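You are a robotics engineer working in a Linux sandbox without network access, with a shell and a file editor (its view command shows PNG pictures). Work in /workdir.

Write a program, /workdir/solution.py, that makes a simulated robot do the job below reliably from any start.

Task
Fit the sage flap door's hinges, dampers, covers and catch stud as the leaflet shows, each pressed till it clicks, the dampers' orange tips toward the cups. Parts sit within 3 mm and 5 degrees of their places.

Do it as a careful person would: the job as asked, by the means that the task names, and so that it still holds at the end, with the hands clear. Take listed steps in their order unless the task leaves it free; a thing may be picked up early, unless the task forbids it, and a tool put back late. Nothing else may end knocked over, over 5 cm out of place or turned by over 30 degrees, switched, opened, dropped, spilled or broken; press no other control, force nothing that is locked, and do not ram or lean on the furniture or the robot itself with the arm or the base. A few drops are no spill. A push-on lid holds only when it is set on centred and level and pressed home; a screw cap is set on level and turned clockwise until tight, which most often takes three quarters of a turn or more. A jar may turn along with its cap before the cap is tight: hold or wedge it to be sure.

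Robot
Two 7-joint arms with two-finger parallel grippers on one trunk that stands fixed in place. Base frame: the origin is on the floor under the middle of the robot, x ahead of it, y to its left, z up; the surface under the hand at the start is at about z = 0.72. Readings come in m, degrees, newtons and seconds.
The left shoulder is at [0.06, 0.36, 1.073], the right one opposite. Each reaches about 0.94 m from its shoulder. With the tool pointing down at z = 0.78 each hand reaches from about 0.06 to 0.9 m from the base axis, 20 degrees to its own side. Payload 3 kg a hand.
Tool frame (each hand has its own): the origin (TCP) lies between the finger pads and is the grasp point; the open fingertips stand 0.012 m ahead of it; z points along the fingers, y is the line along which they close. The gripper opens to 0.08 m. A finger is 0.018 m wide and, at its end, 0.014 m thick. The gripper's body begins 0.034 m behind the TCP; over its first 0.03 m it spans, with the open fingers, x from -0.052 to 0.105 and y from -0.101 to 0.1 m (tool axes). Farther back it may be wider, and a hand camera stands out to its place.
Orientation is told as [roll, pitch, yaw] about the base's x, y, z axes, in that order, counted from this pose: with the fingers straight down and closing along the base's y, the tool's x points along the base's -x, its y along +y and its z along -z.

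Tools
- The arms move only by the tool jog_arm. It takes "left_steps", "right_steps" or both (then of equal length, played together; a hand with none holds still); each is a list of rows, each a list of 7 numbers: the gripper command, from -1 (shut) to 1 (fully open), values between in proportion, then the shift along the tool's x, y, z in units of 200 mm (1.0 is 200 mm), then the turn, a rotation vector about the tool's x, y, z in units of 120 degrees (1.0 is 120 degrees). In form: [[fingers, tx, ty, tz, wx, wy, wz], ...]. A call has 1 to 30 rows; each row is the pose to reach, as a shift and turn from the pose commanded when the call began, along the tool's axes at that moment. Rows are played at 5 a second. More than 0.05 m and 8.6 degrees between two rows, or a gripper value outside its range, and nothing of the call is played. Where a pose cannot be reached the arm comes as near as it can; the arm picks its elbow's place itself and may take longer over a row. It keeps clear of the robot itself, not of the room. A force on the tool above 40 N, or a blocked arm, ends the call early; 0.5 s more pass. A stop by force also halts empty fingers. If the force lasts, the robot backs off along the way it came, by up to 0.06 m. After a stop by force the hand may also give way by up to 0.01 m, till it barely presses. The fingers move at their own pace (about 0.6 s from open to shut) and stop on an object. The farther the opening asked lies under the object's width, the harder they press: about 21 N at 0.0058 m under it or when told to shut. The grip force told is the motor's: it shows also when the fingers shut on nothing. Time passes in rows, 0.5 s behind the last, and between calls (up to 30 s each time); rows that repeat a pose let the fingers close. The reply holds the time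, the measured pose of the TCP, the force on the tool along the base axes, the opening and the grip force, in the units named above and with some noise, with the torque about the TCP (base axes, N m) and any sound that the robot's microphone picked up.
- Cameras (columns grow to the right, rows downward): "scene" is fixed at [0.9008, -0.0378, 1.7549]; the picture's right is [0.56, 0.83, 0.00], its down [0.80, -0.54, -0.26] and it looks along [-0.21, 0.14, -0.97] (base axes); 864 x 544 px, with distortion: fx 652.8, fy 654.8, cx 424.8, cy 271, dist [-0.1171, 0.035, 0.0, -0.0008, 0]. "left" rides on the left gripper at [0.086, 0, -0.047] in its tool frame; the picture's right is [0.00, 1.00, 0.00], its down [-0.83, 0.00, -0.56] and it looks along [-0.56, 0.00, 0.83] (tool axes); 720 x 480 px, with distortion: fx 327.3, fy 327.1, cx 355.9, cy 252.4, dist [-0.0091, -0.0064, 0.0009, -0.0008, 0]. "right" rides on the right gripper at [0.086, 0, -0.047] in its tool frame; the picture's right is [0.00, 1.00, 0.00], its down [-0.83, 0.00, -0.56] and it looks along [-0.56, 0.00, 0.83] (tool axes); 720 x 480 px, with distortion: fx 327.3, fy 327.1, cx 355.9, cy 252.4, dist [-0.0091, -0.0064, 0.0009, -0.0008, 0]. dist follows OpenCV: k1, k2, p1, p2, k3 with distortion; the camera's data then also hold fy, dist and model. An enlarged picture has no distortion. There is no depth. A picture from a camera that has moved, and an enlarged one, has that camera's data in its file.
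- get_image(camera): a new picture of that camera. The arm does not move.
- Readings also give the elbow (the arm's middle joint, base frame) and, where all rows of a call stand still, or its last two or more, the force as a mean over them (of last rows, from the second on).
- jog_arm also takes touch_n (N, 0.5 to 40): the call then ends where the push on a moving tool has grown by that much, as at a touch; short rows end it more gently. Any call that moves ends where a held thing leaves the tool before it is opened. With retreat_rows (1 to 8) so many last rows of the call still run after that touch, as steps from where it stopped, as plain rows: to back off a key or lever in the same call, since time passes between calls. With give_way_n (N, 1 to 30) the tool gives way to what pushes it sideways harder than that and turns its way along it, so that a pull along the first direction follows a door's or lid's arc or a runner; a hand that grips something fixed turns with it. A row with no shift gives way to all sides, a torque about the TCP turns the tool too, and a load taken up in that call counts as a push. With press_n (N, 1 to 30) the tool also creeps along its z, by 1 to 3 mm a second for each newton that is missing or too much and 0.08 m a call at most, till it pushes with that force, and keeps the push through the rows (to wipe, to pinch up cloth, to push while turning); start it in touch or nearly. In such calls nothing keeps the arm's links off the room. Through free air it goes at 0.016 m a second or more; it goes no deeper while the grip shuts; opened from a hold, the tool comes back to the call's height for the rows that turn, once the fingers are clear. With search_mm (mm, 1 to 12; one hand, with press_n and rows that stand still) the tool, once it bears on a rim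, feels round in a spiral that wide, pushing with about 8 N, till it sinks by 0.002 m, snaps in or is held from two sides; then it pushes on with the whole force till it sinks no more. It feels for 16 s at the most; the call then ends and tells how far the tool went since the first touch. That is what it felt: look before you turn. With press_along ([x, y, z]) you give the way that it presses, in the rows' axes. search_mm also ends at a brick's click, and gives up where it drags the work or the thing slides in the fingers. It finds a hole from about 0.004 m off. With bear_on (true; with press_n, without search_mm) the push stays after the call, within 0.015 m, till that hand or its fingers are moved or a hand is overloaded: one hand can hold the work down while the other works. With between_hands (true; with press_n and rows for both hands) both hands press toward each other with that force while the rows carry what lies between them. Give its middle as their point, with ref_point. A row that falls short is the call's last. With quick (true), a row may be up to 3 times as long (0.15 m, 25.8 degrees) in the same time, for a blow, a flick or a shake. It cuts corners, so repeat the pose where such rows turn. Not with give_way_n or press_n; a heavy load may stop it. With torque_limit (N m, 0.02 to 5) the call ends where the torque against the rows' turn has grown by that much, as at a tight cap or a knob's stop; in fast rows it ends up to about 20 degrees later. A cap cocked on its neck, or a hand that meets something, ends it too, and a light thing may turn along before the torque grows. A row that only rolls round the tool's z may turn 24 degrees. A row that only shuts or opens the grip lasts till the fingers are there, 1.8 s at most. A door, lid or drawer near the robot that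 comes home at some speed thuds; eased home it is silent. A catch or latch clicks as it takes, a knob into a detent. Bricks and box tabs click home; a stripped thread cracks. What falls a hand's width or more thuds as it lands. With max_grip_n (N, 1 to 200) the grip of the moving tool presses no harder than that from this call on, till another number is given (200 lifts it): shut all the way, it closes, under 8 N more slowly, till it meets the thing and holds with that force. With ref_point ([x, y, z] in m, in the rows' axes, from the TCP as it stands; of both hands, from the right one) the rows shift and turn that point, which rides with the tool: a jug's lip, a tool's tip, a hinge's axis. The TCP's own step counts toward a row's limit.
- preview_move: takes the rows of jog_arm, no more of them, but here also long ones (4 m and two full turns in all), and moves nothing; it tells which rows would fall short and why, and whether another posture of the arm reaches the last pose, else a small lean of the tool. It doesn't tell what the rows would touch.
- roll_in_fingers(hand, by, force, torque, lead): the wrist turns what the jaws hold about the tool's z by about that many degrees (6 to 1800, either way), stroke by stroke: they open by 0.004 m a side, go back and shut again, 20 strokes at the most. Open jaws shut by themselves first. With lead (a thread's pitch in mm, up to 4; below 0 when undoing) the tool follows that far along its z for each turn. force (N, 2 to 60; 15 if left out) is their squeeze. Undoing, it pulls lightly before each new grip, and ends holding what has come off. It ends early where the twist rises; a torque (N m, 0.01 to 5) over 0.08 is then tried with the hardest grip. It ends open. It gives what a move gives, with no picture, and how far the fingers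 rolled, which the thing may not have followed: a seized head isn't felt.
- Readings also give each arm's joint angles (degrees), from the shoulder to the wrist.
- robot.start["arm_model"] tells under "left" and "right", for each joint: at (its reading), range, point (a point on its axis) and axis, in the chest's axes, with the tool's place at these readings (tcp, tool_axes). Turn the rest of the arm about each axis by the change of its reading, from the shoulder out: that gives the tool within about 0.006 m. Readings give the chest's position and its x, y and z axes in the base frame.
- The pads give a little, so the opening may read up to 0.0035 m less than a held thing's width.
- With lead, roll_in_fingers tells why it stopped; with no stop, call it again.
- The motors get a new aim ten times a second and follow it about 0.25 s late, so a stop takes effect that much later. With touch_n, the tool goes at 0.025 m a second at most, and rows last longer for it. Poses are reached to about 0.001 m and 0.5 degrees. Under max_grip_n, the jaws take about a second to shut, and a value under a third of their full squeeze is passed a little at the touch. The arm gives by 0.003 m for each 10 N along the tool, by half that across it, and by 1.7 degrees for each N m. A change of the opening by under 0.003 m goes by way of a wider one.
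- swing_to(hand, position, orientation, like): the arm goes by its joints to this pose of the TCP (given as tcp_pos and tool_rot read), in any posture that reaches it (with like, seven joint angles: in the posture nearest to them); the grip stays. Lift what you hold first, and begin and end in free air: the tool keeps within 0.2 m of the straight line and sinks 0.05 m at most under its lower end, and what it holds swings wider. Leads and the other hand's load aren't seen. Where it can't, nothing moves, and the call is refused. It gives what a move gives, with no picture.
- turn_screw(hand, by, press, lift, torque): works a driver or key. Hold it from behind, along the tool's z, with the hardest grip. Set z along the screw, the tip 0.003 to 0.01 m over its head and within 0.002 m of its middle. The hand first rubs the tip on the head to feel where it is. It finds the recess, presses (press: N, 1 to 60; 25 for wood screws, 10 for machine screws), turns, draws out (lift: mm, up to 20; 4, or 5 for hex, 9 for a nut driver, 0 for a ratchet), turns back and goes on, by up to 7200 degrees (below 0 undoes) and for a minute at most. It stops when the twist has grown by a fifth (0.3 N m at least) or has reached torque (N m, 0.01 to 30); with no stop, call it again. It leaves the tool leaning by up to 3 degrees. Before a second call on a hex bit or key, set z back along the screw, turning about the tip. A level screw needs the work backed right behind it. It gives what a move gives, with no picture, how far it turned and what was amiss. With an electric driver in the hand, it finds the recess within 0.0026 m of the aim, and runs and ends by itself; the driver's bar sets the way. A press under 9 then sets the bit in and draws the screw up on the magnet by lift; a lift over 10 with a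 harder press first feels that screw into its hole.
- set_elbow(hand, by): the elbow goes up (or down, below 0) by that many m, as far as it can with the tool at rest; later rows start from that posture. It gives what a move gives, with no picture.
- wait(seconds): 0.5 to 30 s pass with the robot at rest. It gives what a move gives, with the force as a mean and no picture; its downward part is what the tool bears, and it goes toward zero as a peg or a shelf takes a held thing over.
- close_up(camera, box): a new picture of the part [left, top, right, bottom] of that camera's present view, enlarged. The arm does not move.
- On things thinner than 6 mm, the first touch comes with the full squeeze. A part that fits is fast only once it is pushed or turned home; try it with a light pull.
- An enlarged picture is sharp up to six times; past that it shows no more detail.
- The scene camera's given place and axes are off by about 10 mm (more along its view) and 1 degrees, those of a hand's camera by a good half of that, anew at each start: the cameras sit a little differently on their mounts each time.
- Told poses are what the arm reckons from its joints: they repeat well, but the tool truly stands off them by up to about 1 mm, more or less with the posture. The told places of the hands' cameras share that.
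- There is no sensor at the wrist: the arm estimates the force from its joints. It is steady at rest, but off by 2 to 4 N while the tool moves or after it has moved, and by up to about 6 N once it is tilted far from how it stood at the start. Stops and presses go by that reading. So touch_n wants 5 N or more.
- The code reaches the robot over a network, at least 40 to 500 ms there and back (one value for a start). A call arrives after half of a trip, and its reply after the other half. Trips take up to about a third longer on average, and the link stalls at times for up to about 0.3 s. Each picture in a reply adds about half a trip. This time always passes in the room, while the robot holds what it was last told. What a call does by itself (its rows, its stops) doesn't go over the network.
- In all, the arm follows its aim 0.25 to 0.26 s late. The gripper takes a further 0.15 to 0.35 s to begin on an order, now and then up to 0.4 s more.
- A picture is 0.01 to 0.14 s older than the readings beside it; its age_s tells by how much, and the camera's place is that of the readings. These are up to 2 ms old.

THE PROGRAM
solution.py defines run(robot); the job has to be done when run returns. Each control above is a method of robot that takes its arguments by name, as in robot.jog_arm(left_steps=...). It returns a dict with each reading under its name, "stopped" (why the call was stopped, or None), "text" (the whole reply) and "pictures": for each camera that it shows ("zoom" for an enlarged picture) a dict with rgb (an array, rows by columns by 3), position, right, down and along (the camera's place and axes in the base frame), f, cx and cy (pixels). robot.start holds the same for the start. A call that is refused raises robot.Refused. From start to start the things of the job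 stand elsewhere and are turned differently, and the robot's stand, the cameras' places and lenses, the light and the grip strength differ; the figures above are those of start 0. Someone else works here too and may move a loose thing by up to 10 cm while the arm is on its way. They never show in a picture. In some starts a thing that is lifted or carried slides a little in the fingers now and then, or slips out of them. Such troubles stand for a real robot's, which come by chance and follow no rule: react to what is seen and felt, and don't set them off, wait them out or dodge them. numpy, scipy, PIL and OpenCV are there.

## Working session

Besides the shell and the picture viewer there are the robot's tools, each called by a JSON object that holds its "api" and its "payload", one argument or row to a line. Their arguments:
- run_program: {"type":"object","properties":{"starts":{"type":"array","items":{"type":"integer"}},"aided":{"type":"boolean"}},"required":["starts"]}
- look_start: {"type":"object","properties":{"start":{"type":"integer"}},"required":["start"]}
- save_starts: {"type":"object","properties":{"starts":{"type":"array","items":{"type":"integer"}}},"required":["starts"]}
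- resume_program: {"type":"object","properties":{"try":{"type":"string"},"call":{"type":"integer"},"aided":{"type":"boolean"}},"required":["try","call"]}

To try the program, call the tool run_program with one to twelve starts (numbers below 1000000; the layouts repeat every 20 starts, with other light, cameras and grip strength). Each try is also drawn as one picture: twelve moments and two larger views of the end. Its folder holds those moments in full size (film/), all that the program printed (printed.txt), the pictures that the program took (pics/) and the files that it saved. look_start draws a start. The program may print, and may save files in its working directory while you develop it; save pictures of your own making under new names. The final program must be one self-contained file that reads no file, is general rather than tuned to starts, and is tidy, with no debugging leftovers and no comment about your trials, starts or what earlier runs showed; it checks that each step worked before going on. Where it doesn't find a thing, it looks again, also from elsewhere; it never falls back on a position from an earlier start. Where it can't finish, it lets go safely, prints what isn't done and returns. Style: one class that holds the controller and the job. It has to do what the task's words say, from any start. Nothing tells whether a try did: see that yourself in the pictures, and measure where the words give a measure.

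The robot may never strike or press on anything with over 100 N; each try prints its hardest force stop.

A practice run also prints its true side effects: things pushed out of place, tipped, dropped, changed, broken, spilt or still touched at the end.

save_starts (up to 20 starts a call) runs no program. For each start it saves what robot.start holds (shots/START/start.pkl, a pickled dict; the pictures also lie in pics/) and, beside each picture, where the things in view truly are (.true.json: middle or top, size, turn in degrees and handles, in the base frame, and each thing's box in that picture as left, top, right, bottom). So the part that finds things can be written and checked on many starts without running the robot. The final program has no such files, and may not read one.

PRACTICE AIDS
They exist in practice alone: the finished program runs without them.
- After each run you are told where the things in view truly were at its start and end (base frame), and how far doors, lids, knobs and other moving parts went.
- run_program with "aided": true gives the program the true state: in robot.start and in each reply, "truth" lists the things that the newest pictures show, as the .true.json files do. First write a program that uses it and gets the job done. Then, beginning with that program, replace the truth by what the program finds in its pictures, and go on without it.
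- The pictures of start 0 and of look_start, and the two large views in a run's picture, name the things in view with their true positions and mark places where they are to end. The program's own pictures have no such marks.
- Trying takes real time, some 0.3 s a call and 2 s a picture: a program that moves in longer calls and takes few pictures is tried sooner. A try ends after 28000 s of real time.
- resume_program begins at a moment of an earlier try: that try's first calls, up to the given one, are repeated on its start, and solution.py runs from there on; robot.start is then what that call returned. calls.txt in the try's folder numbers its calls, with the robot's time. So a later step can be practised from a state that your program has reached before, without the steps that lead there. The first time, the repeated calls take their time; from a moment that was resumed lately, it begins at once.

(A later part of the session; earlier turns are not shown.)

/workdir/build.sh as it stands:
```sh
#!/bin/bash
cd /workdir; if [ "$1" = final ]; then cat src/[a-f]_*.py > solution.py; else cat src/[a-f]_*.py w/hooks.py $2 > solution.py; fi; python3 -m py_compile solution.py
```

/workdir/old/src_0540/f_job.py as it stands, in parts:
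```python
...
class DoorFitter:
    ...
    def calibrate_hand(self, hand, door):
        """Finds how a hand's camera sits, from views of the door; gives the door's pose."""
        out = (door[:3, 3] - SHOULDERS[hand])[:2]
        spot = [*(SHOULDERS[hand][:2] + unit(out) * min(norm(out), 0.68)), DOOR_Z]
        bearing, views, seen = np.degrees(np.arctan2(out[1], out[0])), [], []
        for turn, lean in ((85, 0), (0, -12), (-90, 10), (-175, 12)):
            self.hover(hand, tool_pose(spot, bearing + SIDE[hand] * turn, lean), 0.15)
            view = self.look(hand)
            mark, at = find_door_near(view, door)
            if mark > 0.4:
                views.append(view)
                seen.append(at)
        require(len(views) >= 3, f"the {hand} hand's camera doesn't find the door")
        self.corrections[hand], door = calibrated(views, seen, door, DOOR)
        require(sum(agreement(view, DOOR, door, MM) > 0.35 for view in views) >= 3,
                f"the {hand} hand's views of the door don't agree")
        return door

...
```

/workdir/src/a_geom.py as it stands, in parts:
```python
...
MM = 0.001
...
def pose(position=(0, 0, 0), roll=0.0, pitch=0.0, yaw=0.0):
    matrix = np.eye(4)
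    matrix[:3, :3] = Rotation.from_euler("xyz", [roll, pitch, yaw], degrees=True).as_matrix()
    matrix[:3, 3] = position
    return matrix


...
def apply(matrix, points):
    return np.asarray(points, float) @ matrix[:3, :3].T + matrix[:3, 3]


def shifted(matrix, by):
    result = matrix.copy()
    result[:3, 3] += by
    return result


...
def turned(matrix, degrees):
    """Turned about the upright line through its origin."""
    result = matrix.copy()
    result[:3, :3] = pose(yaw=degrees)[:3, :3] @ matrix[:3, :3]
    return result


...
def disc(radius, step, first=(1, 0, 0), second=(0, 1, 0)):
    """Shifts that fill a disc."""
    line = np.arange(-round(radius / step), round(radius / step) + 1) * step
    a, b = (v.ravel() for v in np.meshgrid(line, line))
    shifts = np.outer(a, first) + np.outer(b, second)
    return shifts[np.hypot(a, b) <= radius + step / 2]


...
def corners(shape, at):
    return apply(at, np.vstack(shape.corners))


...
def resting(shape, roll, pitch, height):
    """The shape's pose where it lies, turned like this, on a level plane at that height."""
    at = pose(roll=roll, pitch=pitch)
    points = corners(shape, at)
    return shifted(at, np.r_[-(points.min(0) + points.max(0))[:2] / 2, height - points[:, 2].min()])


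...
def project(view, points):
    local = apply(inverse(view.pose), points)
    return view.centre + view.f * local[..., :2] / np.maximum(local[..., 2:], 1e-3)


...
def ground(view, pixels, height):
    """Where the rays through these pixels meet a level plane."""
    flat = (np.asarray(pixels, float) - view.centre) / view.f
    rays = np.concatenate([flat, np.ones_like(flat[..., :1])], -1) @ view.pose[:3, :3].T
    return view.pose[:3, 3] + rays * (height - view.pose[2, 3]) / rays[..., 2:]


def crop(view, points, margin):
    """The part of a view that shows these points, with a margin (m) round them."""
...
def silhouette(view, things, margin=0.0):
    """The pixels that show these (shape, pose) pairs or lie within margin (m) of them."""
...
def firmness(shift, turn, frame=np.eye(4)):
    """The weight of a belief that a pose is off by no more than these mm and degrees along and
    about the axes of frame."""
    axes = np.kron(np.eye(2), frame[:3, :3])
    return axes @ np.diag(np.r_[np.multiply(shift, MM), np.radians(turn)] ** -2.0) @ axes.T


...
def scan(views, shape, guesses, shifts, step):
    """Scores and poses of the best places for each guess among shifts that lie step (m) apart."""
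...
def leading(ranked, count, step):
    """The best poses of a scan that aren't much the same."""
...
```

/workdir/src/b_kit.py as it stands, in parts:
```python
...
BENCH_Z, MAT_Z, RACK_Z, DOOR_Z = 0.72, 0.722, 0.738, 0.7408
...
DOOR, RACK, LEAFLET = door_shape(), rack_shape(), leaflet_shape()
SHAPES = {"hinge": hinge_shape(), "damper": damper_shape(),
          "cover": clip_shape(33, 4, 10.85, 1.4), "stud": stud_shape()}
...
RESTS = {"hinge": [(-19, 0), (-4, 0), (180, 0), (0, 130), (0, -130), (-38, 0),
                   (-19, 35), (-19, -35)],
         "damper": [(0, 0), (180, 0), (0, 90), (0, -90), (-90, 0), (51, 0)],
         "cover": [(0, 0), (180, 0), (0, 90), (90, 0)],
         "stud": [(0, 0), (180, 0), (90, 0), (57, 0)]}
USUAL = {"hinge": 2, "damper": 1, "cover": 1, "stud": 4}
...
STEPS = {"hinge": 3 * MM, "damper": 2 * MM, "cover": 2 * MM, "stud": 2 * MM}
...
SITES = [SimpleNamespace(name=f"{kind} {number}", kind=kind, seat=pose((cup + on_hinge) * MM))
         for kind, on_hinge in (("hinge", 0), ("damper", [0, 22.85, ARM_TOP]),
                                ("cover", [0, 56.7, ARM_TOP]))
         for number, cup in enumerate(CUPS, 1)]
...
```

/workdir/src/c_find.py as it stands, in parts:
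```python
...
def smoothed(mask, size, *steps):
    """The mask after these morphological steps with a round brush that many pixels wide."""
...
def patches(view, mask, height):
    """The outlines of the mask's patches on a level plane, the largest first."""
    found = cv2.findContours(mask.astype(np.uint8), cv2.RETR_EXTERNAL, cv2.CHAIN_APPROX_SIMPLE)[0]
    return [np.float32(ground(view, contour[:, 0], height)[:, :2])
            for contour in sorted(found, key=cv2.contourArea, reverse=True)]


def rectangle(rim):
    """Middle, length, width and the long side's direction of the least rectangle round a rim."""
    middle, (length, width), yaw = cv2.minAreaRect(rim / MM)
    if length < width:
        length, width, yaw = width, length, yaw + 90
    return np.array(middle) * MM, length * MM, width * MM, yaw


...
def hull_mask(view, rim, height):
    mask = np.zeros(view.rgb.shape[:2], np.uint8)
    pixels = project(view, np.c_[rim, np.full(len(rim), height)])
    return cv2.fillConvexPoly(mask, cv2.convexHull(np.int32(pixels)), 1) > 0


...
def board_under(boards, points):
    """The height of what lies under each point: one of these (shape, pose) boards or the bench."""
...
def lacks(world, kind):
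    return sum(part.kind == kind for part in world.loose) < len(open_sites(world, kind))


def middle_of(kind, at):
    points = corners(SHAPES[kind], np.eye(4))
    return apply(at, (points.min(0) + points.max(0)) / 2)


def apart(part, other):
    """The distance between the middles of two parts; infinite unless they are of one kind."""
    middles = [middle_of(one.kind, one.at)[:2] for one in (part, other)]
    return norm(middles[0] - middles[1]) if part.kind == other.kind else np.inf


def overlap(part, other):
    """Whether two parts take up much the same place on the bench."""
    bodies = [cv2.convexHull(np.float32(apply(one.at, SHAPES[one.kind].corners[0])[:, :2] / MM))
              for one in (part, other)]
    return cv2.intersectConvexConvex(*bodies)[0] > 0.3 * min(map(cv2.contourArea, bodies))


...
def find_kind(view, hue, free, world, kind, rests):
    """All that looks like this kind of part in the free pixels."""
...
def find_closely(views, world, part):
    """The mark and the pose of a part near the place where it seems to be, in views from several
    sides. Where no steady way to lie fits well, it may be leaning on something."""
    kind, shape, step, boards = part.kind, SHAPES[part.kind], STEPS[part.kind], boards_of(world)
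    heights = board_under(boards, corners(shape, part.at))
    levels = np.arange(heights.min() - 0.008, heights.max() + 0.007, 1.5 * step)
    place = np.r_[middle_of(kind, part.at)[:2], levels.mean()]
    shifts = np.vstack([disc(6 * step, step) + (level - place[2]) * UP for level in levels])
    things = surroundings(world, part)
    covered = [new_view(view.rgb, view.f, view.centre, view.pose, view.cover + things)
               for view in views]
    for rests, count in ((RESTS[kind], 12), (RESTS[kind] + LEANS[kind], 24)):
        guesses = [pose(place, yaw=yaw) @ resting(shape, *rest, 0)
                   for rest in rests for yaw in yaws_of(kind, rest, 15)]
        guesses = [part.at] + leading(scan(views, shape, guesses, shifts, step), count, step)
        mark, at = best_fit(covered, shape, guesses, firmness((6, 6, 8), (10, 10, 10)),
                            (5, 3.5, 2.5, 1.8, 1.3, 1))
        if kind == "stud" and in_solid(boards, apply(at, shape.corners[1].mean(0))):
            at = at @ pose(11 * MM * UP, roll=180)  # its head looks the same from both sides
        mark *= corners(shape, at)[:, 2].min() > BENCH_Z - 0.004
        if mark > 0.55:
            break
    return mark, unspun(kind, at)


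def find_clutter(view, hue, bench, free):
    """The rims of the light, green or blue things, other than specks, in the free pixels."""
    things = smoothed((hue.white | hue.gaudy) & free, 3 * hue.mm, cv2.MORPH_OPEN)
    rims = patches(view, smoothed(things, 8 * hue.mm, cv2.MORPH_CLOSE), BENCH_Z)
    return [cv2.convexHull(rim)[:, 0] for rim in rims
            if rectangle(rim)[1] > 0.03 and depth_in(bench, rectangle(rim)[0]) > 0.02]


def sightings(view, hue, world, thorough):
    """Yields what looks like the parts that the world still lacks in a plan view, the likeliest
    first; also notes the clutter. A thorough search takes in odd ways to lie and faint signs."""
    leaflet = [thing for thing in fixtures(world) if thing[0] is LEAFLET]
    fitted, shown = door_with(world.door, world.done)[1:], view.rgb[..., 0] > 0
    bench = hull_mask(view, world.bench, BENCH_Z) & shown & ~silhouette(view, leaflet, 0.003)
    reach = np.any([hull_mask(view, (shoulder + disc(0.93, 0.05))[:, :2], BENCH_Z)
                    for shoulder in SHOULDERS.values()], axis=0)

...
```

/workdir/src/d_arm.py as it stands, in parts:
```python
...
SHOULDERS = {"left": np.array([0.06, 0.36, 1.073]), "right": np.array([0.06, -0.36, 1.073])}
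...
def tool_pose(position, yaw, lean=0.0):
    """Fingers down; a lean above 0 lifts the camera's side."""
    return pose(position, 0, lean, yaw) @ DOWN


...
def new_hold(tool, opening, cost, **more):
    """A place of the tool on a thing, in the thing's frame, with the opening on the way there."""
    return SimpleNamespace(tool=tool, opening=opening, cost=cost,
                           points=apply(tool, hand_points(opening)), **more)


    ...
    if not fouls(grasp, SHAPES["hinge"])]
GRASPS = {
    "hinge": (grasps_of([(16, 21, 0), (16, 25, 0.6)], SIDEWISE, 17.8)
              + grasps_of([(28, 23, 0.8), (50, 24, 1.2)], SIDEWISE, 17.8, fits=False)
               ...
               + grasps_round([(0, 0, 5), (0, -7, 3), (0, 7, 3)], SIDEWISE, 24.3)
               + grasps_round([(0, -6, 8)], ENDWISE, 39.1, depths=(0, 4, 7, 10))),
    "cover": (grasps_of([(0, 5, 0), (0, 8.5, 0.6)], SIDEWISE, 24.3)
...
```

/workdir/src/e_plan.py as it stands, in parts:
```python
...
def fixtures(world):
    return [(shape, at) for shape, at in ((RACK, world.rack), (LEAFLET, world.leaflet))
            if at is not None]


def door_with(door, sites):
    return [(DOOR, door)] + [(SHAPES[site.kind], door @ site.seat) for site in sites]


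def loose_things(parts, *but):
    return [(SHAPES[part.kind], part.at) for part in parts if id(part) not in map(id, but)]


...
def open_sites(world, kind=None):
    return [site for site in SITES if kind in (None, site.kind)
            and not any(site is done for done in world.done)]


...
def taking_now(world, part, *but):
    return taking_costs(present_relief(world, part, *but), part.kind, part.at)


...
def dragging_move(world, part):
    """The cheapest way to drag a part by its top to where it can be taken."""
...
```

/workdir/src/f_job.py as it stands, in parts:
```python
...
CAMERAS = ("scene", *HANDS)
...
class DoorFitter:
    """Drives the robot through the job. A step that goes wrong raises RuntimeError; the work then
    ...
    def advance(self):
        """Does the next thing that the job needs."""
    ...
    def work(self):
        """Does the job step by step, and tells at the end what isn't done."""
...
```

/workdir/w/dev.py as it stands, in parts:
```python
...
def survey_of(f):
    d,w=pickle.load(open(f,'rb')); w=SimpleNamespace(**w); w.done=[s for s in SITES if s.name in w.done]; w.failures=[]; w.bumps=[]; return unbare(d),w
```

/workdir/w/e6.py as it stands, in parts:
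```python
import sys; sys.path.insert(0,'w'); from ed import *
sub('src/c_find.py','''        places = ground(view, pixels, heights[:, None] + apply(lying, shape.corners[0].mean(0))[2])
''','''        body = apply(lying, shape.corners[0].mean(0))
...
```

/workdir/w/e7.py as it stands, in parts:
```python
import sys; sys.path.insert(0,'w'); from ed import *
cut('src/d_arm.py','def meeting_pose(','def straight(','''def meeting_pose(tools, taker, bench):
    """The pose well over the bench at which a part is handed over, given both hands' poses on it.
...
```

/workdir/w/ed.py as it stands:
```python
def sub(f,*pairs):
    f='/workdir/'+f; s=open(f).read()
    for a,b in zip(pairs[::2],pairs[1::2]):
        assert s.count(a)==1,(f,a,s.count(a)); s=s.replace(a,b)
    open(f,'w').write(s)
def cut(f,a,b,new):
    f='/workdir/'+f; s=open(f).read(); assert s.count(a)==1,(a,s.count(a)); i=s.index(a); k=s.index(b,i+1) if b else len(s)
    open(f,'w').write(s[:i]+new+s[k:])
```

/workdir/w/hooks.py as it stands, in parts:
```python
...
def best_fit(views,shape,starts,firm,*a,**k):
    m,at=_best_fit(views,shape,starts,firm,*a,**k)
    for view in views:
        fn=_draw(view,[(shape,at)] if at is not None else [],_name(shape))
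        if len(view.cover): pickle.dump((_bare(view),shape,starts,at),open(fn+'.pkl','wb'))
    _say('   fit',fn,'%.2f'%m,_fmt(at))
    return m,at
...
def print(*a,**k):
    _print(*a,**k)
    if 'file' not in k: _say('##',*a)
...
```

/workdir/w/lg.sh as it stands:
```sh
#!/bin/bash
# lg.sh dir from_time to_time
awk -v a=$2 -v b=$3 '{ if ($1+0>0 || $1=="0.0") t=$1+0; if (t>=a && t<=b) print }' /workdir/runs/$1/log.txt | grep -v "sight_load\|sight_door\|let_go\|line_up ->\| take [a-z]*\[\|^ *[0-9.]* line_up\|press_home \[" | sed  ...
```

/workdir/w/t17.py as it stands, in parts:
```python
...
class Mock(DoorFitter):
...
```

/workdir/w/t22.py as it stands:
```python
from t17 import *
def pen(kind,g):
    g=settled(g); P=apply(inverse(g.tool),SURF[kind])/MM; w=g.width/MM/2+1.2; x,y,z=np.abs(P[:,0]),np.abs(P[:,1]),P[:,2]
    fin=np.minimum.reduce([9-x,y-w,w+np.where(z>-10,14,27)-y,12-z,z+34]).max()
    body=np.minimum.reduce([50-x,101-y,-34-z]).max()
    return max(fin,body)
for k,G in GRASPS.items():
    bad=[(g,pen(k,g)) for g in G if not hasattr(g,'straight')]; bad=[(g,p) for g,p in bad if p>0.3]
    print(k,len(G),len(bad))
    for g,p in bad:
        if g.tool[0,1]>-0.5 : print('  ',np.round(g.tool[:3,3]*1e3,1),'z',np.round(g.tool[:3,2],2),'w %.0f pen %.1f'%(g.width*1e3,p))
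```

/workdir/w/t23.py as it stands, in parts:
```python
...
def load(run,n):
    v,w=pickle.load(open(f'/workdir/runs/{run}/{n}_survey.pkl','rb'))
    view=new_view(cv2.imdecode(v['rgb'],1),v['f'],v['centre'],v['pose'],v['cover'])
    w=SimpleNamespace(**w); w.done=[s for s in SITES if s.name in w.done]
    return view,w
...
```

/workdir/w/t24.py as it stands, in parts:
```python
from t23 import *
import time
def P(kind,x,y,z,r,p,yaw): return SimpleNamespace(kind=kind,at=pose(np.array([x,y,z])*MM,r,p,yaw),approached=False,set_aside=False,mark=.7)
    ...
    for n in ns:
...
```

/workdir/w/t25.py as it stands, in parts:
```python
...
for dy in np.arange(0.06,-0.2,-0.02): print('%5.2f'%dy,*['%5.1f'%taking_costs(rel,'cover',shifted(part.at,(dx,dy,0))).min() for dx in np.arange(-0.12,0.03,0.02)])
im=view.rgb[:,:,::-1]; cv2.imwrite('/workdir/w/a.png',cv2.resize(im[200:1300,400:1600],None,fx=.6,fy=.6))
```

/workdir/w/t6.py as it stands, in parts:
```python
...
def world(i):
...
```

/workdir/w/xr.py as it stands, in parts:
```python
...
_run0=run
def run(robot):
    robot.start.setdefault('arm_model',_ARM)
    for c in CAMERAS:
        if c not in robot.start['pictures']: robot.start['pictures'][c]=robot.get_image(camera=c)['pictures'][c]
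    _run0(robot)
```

```bash
cd /workdir && export OMP_NUM_THREADS=1 OPENBLAS_NUM_THREADS=1; python3 - <<'E'
import sys; sys.path.insert(0,'w')
from ed import *
cut('src/c_find.py','def sightings(',None,'''def find_by_tips(view, hue, free, world):
    """The likeliest damper for each orange spot in the free pixels that no known one explains."""
    shape, step, found = SHAPES["damper"], STEPS["damper"], []
    things = door_with(world.door, world.done) + loose_things(world.loose)
    known = silhouette(view, [thing for thing in things if thing[0] is shape], 0.004)
    for rim in patches(view, smoothed(hue.orange & free & ~known, 3 * hue.mm, cv2.MORPH_OPEN),
                       DOOR_Z)[:6]:
        spot, guesses = np.r_[rectangle(rim)[0], DOOR_Z], []
        for rest, yaw in itertools.product(RESTS["damper"], range(0, 360, 12)):
            at = turned(resting(shape, *rest, BENCH_Z + 0.005), yaw)
            tip = apply(at, shape.corners[-1].mean(0))
            guesses.append(shifted(at, ground(view, project(view, spot), tip[2]) - tip))
        close = crop(view, spot[None], 0.06)
        close.cover += things[1:]
        guesses = leading(scan([close], shape, guesses, disc(step, step), step), 10, step)
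        mark, at = best_fit([close], shape, guesses, firmness((2, 2, 1.5), (3, 3, 6)), (3, 2, 1.4))
        if at is not None and rectangle(rim)[1] < 0.012:
            found.append(SimpleNamespace(kind="damper", at=at, mark=mark))
    return found


def sightings(view, hue, world, thorough):
    """Yields what looks like the parts that the world still lacks in a plan view, the likeliest
    first; also notes the clutter. A thorough search takes in odd ways to lie and faint signs."""
    leaflet = [thing for thing in fixtures(world) if thing[0] is LEAFLET]
    fitted, shown = door_with(world.door, world.done)[1:], view.rgb[..., 0] > 0
    bench = hull_mask(view, world.bench, BENCH_Z) & shown & ~silhouette(view, leaflet, 0.003)
    reach = np.any([hull_mask(view, (shoulder + disc(0.93, 0.05))[:, :2], BENCH_Z)
                    for shoulder in SHOULDERS.values()], axis=0)

    def free():
        return bench & ~silhouette(view, fitted + loose_things(world.loose), 0.003)

    def search(*kinds):
        return [part for kind in kinds if lacks(world, kind) for part in find_kind(
            view, hue, free() & reach, world, kind, RESTS[kind][:None if thorough else USUAL[kind]])]

    def sifted(found):
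        tried = []
        for part in sorted(found, key=lambda entry: -entry.mark):
            alike = [other for other in tried if other.kind == part.kind]
            if (lacks(world, part.kind) and part.mark > (0.1 if thorough else 0.22)
                    and len(alike) < 5 and all(apart(part, other) > 0.01 for other in alike)
                    and not any(overlap(part, other) for other in world.loose)):
                tried.append(part)
                yield part

    yield from sifted(search("hinge"))
    world.clutter = world.clutter or find_clutter(
        view, hue, world.bench, free() & ~silhouette(view, [(DOOR, world.door)], 0.004))
    for rim in world.clutter:
        if rectangle(rim)[1] > 0.06:
            bench &= ~hull_mask(view, rim, BENCH_Z)
    yield from sifted(search("damper", "cover", "stud"))
    if thorough and lacks(world, "damper"):
        yield from sifted(find_by_tips(view, hue, bench & reach, world))
''')
E
cd w; python3 t24.py
```

```text
046_start268 o055
    damper [640.0 311.8 738.4 | -90.1 0.3 46.1] 0.69 14.6s
    damper [459.4 328.8 738.5 | -89.9 0.5 157.8] 0.26 14.6s
    damper [589.3 105.7 738.5 | -90.4 -0.1 -96.6] 0.25 14.6s
    damper [379.2 236.8 741.1 | 50.4 0.6 -70.9] 0.23 14.6s
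    14.6s
046_start268 o060
    damper [380.5 240.2 741.1 | 49.9 0.7 -57.4] 0.31 11.9s
    damper [595.1 424.5 733.4 | 0.1 -0.0 -59.1] 0.19 11.9s
    11.9s
046_start268 o061
    damper [496.5 62.9 736.9 | 50.5 -3.6 179.5] 0.25 11.1s
    damper [595.0 76.9 737.3 | 101.4 -89.4 90.7] 0.16 13.5s
    13.5s
046_start268 o075
    damper [639.9 311.8 738.4 | -90.3 0.3 46.0] 0.69 13.9s
    damper [471.8 329.6 741.0 | 51.2 -0.5 -56.4] 0.27 13.9s
    damper [368.1 239.7 738.7 | -89.7 0.4 144.4] 0.23 13.9s
    13.9s
046_start268 o076
    damper [380.9 239.7 741.3 | 50.3 0.6 -58.7] 0.32 12.1s
    damper [594.8 423.0 733.7 | -0.2 0.0 -60.6] 0.19 12.1s
    12.1s
046_start263 o060
    damper [602.2 128.2 768.2 | 1.6 -1.6 -35.0] 0.51 2.3s
    2.3s
046_start263 o061
    damper [602.2 128.2 768.2 | 1.6 -1.5 -35.1] 0.49 7.1s
    damper [591.2 133.5 733.6 | -0.2 0.6 -35.2] 0.56 11.9s
    damper [467.4 188.8 741.0 | 51.0 -0.1 -57.6] 0.32 11.9s
    damper [374.6 97.2 740.9 | 51.3 -0.0 -46.4] 0.31 11.9s
    11.9s
046_start263 o062
    damper [602.0 127.8 768.3 | -0.0 -0.2 -35.4] 0.25 8.2s
    damper [601.9 129.1 733.8 | 0.1 -0.3 -37.4] 0.66 13.6s
    damper [372.3 99.9 741.3 | 51.1 -1.5 -8.3] 0.38 13.6s
    13.6s
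046_start263 o063
    damper [601.6 126.7 768.2 | 3.9 -1.3 -36.1] 0.54 8.9s
    damper [605.4 144.9 734.0 | 0.0 -0.8 -36.2] 0.47 12.6s
    damper [461.8 182.0 733.9 | 0.5 0.3 29.8] 0.31 12.6s
    damper [382.2 91.4 740.9 | 49.0 -0.3 -83.5] 0.26 12.6s
    12.6s
```

```bash
cd /workdir && export OMP_NUM_THREADS=1 OPENBLAS_NUM_THREADS=1; python3 - <<'E'
import sys; sys.path.insert(0,'w')
from ed import *
sub('src/c_find.py','''    heights = board_under(boards, corners(shape, part.at))
    levels = np.arange(heights.min() - 0.008, heights.max() + 0.007, 1.5 * step)
    place = np.r_[middle_of(kind, part.at)[:2], levels.mean()]
''','''    middle = middle_of(kind, part.at)[:2]
    seats = [world.door @ site.seat[:, 3] for site in open_sites(world, kind)]
    heights = np.r_[board_under(boards, corners(shape, part.at)),
                    [seat[2] for seat in seats if norm(seat[:2] - middle) < 0.04]]
    levels = np.arange(heights.min() - 0.008, heights.max() + 0.007, 1.5 * step)
    place = np.r_[middle, levels.mean()]
''')
sub('src/c_find.py','''        if at is not None and rectangle(rim)[1] < 0.012:
''','''        if mark > 0.4:
''')
sub('src/c_find.py','''        return [part for kind in kinds if lacks(world, kind) for part in find_kind(
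            view, hue, free() & reach, world, kind, RESTS[kind][:None if thorough else USUAL[kind]])]
''','''        where = free() & reach
        return [part for kind in kinds if lacks(world, kind) for part in find_kind(
            view, hue, where, world, kind, RESTS[kind][:None if thorough else USUAL[kind]])]
''')
E
cat > w/t26.py <<'E'
from t17 import *
def P(kind,x,y,z,r,p,yaw): return SimpleNamespace(kind=kind,at=pose(np.array([x,y,z])*MM,r,p,yaw),approached=False,set_aside=False,mark=.7)
def go(path,L,which):
    v,w=survey_of(path); w.loose=L; w.bumps=[]; w.slide=None; f=Mock(w,np.random.default_rng(0)); f.dropped=L[which]
    print('taking',taking_now(w,L[which]).min(),'drag',dragging_move(w,L[which]).cost)
    try:
        for _ in range(14):
            if not open_sites(w): break
            f.advance()
    except RuntimeError as e: f.o.append('FAIL '+str(e))
    print(*f.o)
go('/workdir/runs/046_start268/o055_survey.pkl',[P('damper',640,311.8,733.6,-90,0,46),P('damper',290.2,175.9,728.8,0,0,-170.5),P('stud',576.6,425.3,729,0,0,0),P('cover',390.5,120,731,0,0,-128),P('cover',496.8,73,731,0,0,-6)],0)
go('/workdir/runs/046_start263/o061_survey.pkl',[P('damper',602.2,128.2,768.2,1.6,-1.6,-35),P('damper',289,43,728.5,0,0,-165.2),P('stud',516,-159,728,57,0,96),P('cover',484,-123,731,0,0,47),P('cover',618,-243,731,0,0,67)],0)
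E
cd w; python3 t26.py
```

```text
taking inf drag 9.719659092723036
d DRAG-d10 (90) aside-dL5 (0) d c c s
taking 5.2514211613627095 drag 2.959237232556238
aside-dL7 d aside-dL4 d c c aside-sR4 (89) aside-sR3 (179) over aside-sL1 s
```

```bash
cd /workdir && export OMP_NUM_THREADS=1 OPENBLAS_NUM_THREADS=1; python3 - <<'E'
import sys; sys.path.insert(0,'w')
from ed import *
sub('src/d_arm.py','''GRASPS = {
''','''ON_TIP = [new_hold(pose(np.array([0, -27.5, 9.2]) * MM, roll=90) @ tool_pose((0, 0, 0), spin),
                   0.018, 4, width=0.008, fits=False) for spin in range(0, 360, 30)]
GRASPS = {
''')
sub('src/d_arm.py','''ENDWISE, 39.1, depths=(0, 4, 7, 10))),''','''ENDWISE, 39.1, depths=(0, 4, 7, 10)) + ON_TIP),''')
E
cd w; python3 t26.py; python3 t22.py | tail -3; cd ..; grep -n "^2[0-9][0-9] " runs/046_start268/calls.txt | awk '$2>285 && $2<303' ; awk '$2>285 && $2<303' runs/046_start268/calls.txt | head -20;  awk '$2>440 && $2<458' runs/046_start263/calls.txt | head -8
```

```text
taking 10.449038075473116 drag 8.109274243325787
aside-dL11 (89) d aside-dL3 (0) d c c s
taking 5.2514211613627095 drag 2.959237232556238
aside-dL7 d aside-dL4 d c c aside-sR4 (89) aside-sR3 (179) over aside-sL1 s
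damper 1096 0
cover 1386 0
stud 436 0
157 287.5 s jog_arm
158 288.6 s jog_arm
159 290.0 s jog_arm
160 291.6 s jog_arm
161 293.1 s jog_arm
162 295.1 s jog_arm
163 296.5 s jog_arm
164 299.1 s jog_arm
165 301.5 s jog_arm
166 302.3 s swing_to
167 302.4 s close_up
168 302.5 s close_up
169 302.6 s close_up
170 302.7 s close_up
171 302.8 s close_up
172 302.9 s close_up
218 441.5 s jog_arm
219 443.1 s jog_arm
220 444.6 s jog_arm
221 446.6 s jog_arm
222 448.1 s jog_arm
223 451.2 s jog_arm
224 454.1 s jog_arm
225 456.9 s jog_arm
```

```bash
cd /workdir && cat > w/mkresume.py <<'E'
# usage: mkresume.py run survey  -> w/xr2.py : resumes with the world and camera corrections of that run
import sys,re,pickle,numpy as np
sys.path.insert(0,'/workdir/w'); from t23 import *
run_,n=sys.argv[1:3]
log=open(f'/workdir/runs/{run_}/log.txt').read()
line=[l for l in log.splitlines() if ' corr ' in l][-1]
corr={c:[float(x) for x in v.replace('|',' ').split()] for c,v in re.findall(r'(scene|left|right)\[([^\]]*)\]',line)}
v,w=pickle.load(open(f'/workdir/runs/{run_}/{n}_survey.pkl','rb'))
keep={k:(None if w[k] is None else w[k].tolist()) for k in ('door','rack','leaflet','bench')}
arm=open('/workdir/w/xr.py').read().split('\n')[1]
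open('/workdir/w/xr2.py','w').write(f'''
{arm}
def run(robot):
    robot.start.setdefault('arm_model',_ARM)
    for c in CAMERAS:
        if c not in robot.start['pictures']: robot.start['pictures'][c]=robot.get_image(camera=c)['pictures'][c]
    t=time.time(); f=DoorFitter(robot); f.troubles=(RuntimeError,robot.Refused); w=f.world
    f.corrections={{c:pose(np.array(v[:3])*MM,*v[3:]) for c,v in {corr!r}.items()}}
    for k,v in {keep!r}.items(): setattr(w,k,None if v is None else np.array(v,np.float32 if k=='bench' else float))
    w.done=[s for s in SITES if s.name in {w['done']!r}]; f.clicks=len(w.done)
    try: f.work()
    except Exception: print(traceback.format_exc()[-900:])
    print('clicks',f.clicks,'real %.0fs cpu %.0fs'%(time.time()-t,time.process_time()))
''')
E
python3 w/mkresume.py 046_start268 o054 && ./build.sh dev w/xr2.py
```

```text
(no output)
```

{"api": "resume_program", "payload": {
  "try": "046_start268",
  "call": 162
}}

```text
start 268: the program ran to its end; ended at 870 s after 249 calls; force stops 0; side effects: none; picture: runs/047_start268/film.png
truly, at the start (base frame, m): sage flap door middle [0.646, 0.141, 0.731], turned -48.0 degrees; press-in hinge middle [0.393, 0.259, 0.746], turned -45.0 degrees; soft-close damper middle [0.455, 0.131, 0.731], turned 109.0 degrees; arm cover middle [0.391, 0.119, 0.727], turned -128.0 degrees; press-in hinge middle [0.485, 0.351, 0.746], turned -45.0 degrees; soft-close damper middle [0.29, 0.181, 0.731], turned -171.0 degrees; arm cover middle [0.497, 0.072, 0.727], turned -6.0 degrees; catch stud middle [0.576, 0.424, 0.73], turned -126.0 degrees; flap door leaflet middle [0.841, 0.34, 0.794], turned -47.0 degrees
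truly, at the end (base frame, m): sage flap door middle [0.646, 0.14, 0.731], turned -48.0 degrees; press-in hinge middle [0.643, 0.292, 0.749], turned -48.0 degrees; soft-close damper middle [0.611, 0.337, 0.731], turned 54.0 degrees; arm cover middle [0.391, 0.119, 0.727], turned -128.0 degrees; press-in hinge middle [0.797, 0.121, 0.749], turned -48.0 degrees; soft-close damper middle [0.633, 0.283, 0.768], turned -48.0 degrees; arm cover middle [0.497, 0.072, 0.727], turned -6.0 degrees; catch stud middle [0.576, 0.424, 0.73], turned -126.0 degrees
Setback: no damper is found.
Setback: the damper can't be taken.
Setback: the damper can't be taken.
Setback: the damper can't be taken.
Setback: the damper can't be taken.
Setback: the damper can't be taken.
Setback: the damper can't be taken.
Setback: the damper can't be taken.
Not done: damper 2, cover 1, cover 2, stud.
clicks 3 real 1086s cpu 473s
```

```bash
cd /workdir; ls; wc -l src/*.py; w/lg.sh 047_start268 295 870 170 | head -120
```

```text
__pycache__
build.sh
data
log.txt
old
pics
runs
shots
solution.py
src
start0
w
   530 src/a_geom.py
   131 src/b_kit.py
   381 src/c_find.py
   210 src/d_arm.py
   383 src/e_plan.py
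   641 src/f_job.py
  2276 total
 295.1 survey
 301.8 unwind left [-23, -29, -37, 145, -20, 60, -1]
 302.6 parked left [-22, -29, -38, 145, -20, 60, -1] [-0.0479, 0.3699, 1.381]
 302.6 parked right [-24, -28, -36, 145, -19, 60, -2] [-0.0442, -0.3669, 1.3817]
 302.6 fit o001_site 0.64 [645.3 141.2 741.4 | 0.1 0.3 -48.2]
 302.6 seen stud[576.4 425.2 730.0 | -0.4 -0.4 0.0] 0.66
 302.6 study stud[576.4 425.2 730.0 | -0.4 -0.4 0.0]
 320.8 fit o003_stud 0.58 [576.1 425.7 728.6 | -4.7 -2.4 2.3]
 320.8 study -> stud[576.1 425.7 728.6 | -4.6 -2.6 0.2]
 320.8 admit stud[576.1 425.7 728.6 | -4.6 -2.6 0.2] 0.5000
 320.8 admit -> True
 320.8 seen cover[496.6 72.9 731.5 | -1.2 0.5 173.7] 0.64
 320.8 study cover[496.6 72.9 731.5 | -1.2 0.5 173.7]
 330.7 fit o005_cover 0.63 [498.5 74.1 728.5 | 0.2 0.0 -6.1]
 330.7 study -> cover[498.5 74.1 728.5 | 0.2 0.0 -6.1]
 330.7 admit cover[498.5 74.1 728.5 | 0.2 0.0 -6.1] 0.5000
 330.7 admit -> True
 330.7 seen cover[390.5 120.1 731.8 | -0.1 -1.7 52.0] 0.62
 330.7 study cover[390.5 120.1 731.8 | -0.1 -1.7 52.0]
 342.0 fit o007_cover 0.64 [390.6 120.5 730.6 | -0.1 -1.5 52.1]
 342.0 study -> cover[390.6 120.5 730.6 | -0.1 -1.5 52.1]
 342.0 admit cover[390.6 120.5 730.6 | -0.1 -1.5 52.1] 0.5000
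 342.0 admit -> True
 342.0 seen damper[290.2 176.0 729.7 | 1.4 0.4 -170.6] 0.57
 342.0 study damper[290.2 176.0 729.7 | 1.4 0.4 -170.6]
 356.4 fit o009_damper 0.60 [291.3 176.8 728.7 | -0.4 -0.3 -171.6]
 356.4 study -> damper[291.3 176.8 728.7 | -0.4 -0.3 -171.6]
 356.4 admit damper[291.3 176.8 728.7 | -0.4 -0.3 -171.6] 0.5000
 356.4 admit -> True
 356.4 parts o010_survey 17s door [645.4 141.0 740.8 | 0.0 0.0 -48.2] clutter 6 loose 4
 367.7 unwind left [-23, -29, -37, 145, -20, 60, -1]
 369.2 parked left [-24, -29, -36, 145, -19, 60, -2] [-0.0451, 0.365, 1.3821]
 369.2 parked right [-24, -29, -36, 145, -19, 60, -2] [-0.0442, -0.3669, 1.3817]
 369.2 fit o011_damper 0.69 [639.8 311.7 738.4 | -90.1 0.3 46.1]
 369.2 fit o012_damper 0.22 [370.7 234.2 738.6 | -90.1 0.1 96.3]
 369.2 fit o013_damper 0.24 [606.4 109.2 738.5 | -89.8 0.1 120.5]
 369.2 seen damper[639.8 311.7 738.4 | -90.1 0.3 46.1] 0.69
 369.2 study damper[639.8 311.7 738.4 | -90.1 0.3 46.1]
 400.8 fit o015_damper 0.50 [639.1 312.9 734.7 | -90.5 0.3 46.1]
 400.8 fit o017_damper 0.59 [641.6 307.3 723.6 | -5.3 -19.2 132.0]
 400.8 study -> damper[641.6 307.3 723.6 | -5.3 -19.2 132.0]
 400.8 admit damper[641.6 307.3 723.6 | -5.3 -19.2 132.0] 0.5000
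 400.8 admit -> False
 400.8 parts o018_survey 50s door [645.4 141.0 740.8 | 0.0 0.0 -48.2] clutter 6 loose 4
 440.1 fit o019_damper 0.34 [375.3 239.0 741.3 | 51.1 -1.5 -56.3]
 440.1 fit o020_damper 0.21 [576.1 414.6 738.4 | -89.9 -0.7 176.2]
 440.1 fit o021_damper 0.22 [346.4 182.6 737.3 | 108.0 -89.3 118.4]
 440.1 parts o022_survey 16s door [645.4 141.0 740.8 | 0.0 0.0 -48.2] clutter 6 loose 4
 465.7 unwind left [-23, -29, -37, 145, -20, 60, -1]
 468.4 parked left [-24, -29, -36, 145, -20, 60, -1] [-0.045, 0.366, 1.3821]
 477.9 fit o023_damper 0.23 [596.6 418.6 736.9 | -91.9 88.8 171.0]
 477.9 fit o024_damper 0.15 [593.9 75.9 737.3 | 105.0 -89.2 87.1]
 477.9 parts o025_survey 15s door [645.4 141.0 740.8 | 0.0 0.0 -48.2] clutter 6 loose 4
 477.9 admit damper[641.6 307.3 723.6 | -5.3 -19.2 132.0] 0.3800
 477.9 admit -> False
 477.9 set_aside damper[291.3 176.8 728.7 | -0.4 -0.3 -171.6]
 477.9 approach damper[291.3 176.8 728.7 | -0.4 -0.3 -171.6] 
 507.7 unwind right [-23, -29, -37, 145, -20, 60, -1]
 508.7 parked right [-24, -29, -36, 145, -19, 60, -1] [-0.0451, -0.367, 1.382]
 520.4 sight_part left damper[291.3 176.8 728.7 | -0.4 -0.3 -171.6]
 520.4 fit o026_damper 0.71 [290.9 174.7 728.5 | -0.2 0.1 -171.6]
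 520.4 fit o027_damper 0.71 [290.8 174.7 728.3 | -0.5 -0.0 -171.9]
 528.3 sight_part left damper[290.9 174.7 728.5 | -0.2 0.1 -171.6]
 528.3 fit o028_damper 0.74 [291.8 176.0 728.5 | -0.0 -0.1 -171.6]
 528.3 fit o029_damper 0.74 [291.8 175.8 728.3 | 0.2 -0.0 -171.6]
 528.3 approach -> left cost 4.5 grasp [0.0 0.0 15.0 | 0.0 0.0 90.0] open 30
 535.6 play left 9 {'touch_n': 8} left [-0.5 -0.7 -0.3] 0.4deg z 743.2 F [-2.1, 1.4, -1.4] w 0.0299
 537.0 play left 3 {} left [-0.1 -0.1 0. ] 0.0deg z 743.2 F [-2.14, 1.29, -0.71] w 0.0238
 538.3 put_down [505.1 216.8 749.5 | 0.0 0.0 -48.2]
 539.5 play left 3 {} left [ 0. -0.1 -0.4] 0.1deg z 794.1 F [-1.7, 0.7, -1.6] w 0.0238
 544.5 fit o030_damper 0.75 [503.1 216.5 780.4 | -0.4 0.0 -47.9]
 544.5 fit o031_damper 0.74 [503.0 216.4 780.5 | -0.5 0.0 -47.9]
 544.5 held [1.2 1.3 14.4 | 179.5 -0.3 -90.1]
 547.9 play left 5 {'touch_n': 6} left [ 0.7 -0.2 2.4] 0.1deg z 764.3 F [-1.4, 0.9, -2.3] w 0.0238 TOUCH
 551.0 fit_part damper[505.1 216.8 749.5 | 0.0 0.0 -48.2] damper 1
 551.0 approach damper[505.1 216.8 749.5 | 0.0 0.0 -48.2] 
 554.9 sight_part left damper[505.1 216.8 749.5 | 0.0 0.0 -48.2]
 554.9 fit o032_damper 0.71 [507.5 214.9 749.1 | -0.4 -0.2 -47.8]
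 554.9 fit o033_damper 0.71 [507.8 215.1 748.8 | -0.1 -0.3 -48.1]
 554.9 approach -> left cost -0.1 grasp [0.0 0.0 10.0 | 0.0 0.0 90.0] open 36
 559.2 play left 9 {'touch_n': 8} left [0.1 0.1 0.1] 0.1deg z 759.2 F [-0.3, 1.3, 0.1] w 0.0357
 560.8 play left 3 {} left [0. 0. 0.] 0.0deg z 759.2 F [-0.27, 1.37, -0.19] w 0.0241
 563.4 play left 3 {} left [ 0.1 0.4 -0.3] 0.2deg z 808.9 F [-1.5, 0.4, -2.1] w 0.0241
 [0.60755973 0.27227291 
 564.9 fit o034_damper 0.72 [635.1 288.8 799.8 | -0.4 -0.2 -48.0]
 564.9 fit o035_damper 0.72 [634.9 288.7 799.9 | -0.5 -0.2 -48.0]
 564.9 held [0.8 1.2 9.3 | 179.8 -0.0 -89.8]
 564.9 fit o036_site 0.62 [635.3 289.0 764.4 | -0.0 -0.1 -48.3]
 564.9 fit o037_site 0.62 [635.3 289.1 764.3 | -0.1 -0.1 -48.3]
 [0.60609314 0.2737255 
 567.9 fit o038_damper 0.73 [635.4 288.4 785.8 | 0.2 -0.1 -48.5]
 567.9 fit o039_damper 0.73 [635.4 288.4 785.8 | 0.2 -0.1 -48.5]
 567.9 held [0.8 1.2 9.3 | 179.9 -0.0 -89.9]
 567.9 fit o040_site 0.63 [635.1 288.8 764.4 | 0.1 -0.2 -48.4]
 567.9 fit o041_site 0.63 [635.1 288.8 764.4 | 0.1 -0.2 -48.4]
 570.0 press_home left [636.5 288.4 773.8 | -179.8 0.2 -138.3]
 571.9 play left 5 {'touch_n': 7} left [0.2 0. 2.4] 0.2deg z 774.2 F [0.3, 1.7, -1.7] w 0.0241 heard: snap TOUCH
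 572.7 press_home -> True
 575.6 confirm left damper 1
 575.6 fit o042_damper 0.72 [635.5 288.9 764.6 | -0.5 -0.2 -48.5]
 575.6 confirm -> True
 575.6 ## Setback: no damper is found.
 575.6 recover
 575.6 back_off left
 579.7 survey
 586.2 unwind left [-23, -29, -37, 145, -20, 60, -1]
 587.5 parked left [-24, -29, -36, 145, -19, 60, -2] [-0.045, 0.367, 1.3819]
 587.5 parked right [-24, -29, -36, 145, -19, 60, -2] [-0.0451, -0.367, 1.382]
 587.5 fit o043_site 0.64 [645.4 141.1 741.4 | -0.0 0.3 -48.2]
 587.5 seen stud[576.5 425.1 728.6 | -4.2 -2.5 0.2] 0.67
 587.5 admit stud[576.1 425.7 728.6 | -4.6 -2.6 0.2] 0.5000
 587.5 admit -> True
 587.5 seen cover[390.4 120.2 731.8 | -0.7 1.4 -128.2] 0.65
 587.5 admit cover[390.6 120.5 730.6 | -0.1 -1.5 52.1] 0.5000
 587.5 admit -> True
 587.5 seen cover[496.5 72.0 728.4 | 1.3 -0.4 -6.4] 0.64
 587.5 admit cover[498.5 74.1 728.5 | 0.2 0.0 -6.1] 0.5000
 587.5 admit -> True
 587.5 parts o044_survey 6s door [645.4 141.0 740.8 | 0.0 0.0 -48.2] clutter 6 loose 3
 587.5 fit o045_damper 0.68 [639.7 311.7 738.4 | -90.2 0.4 46.0]
```

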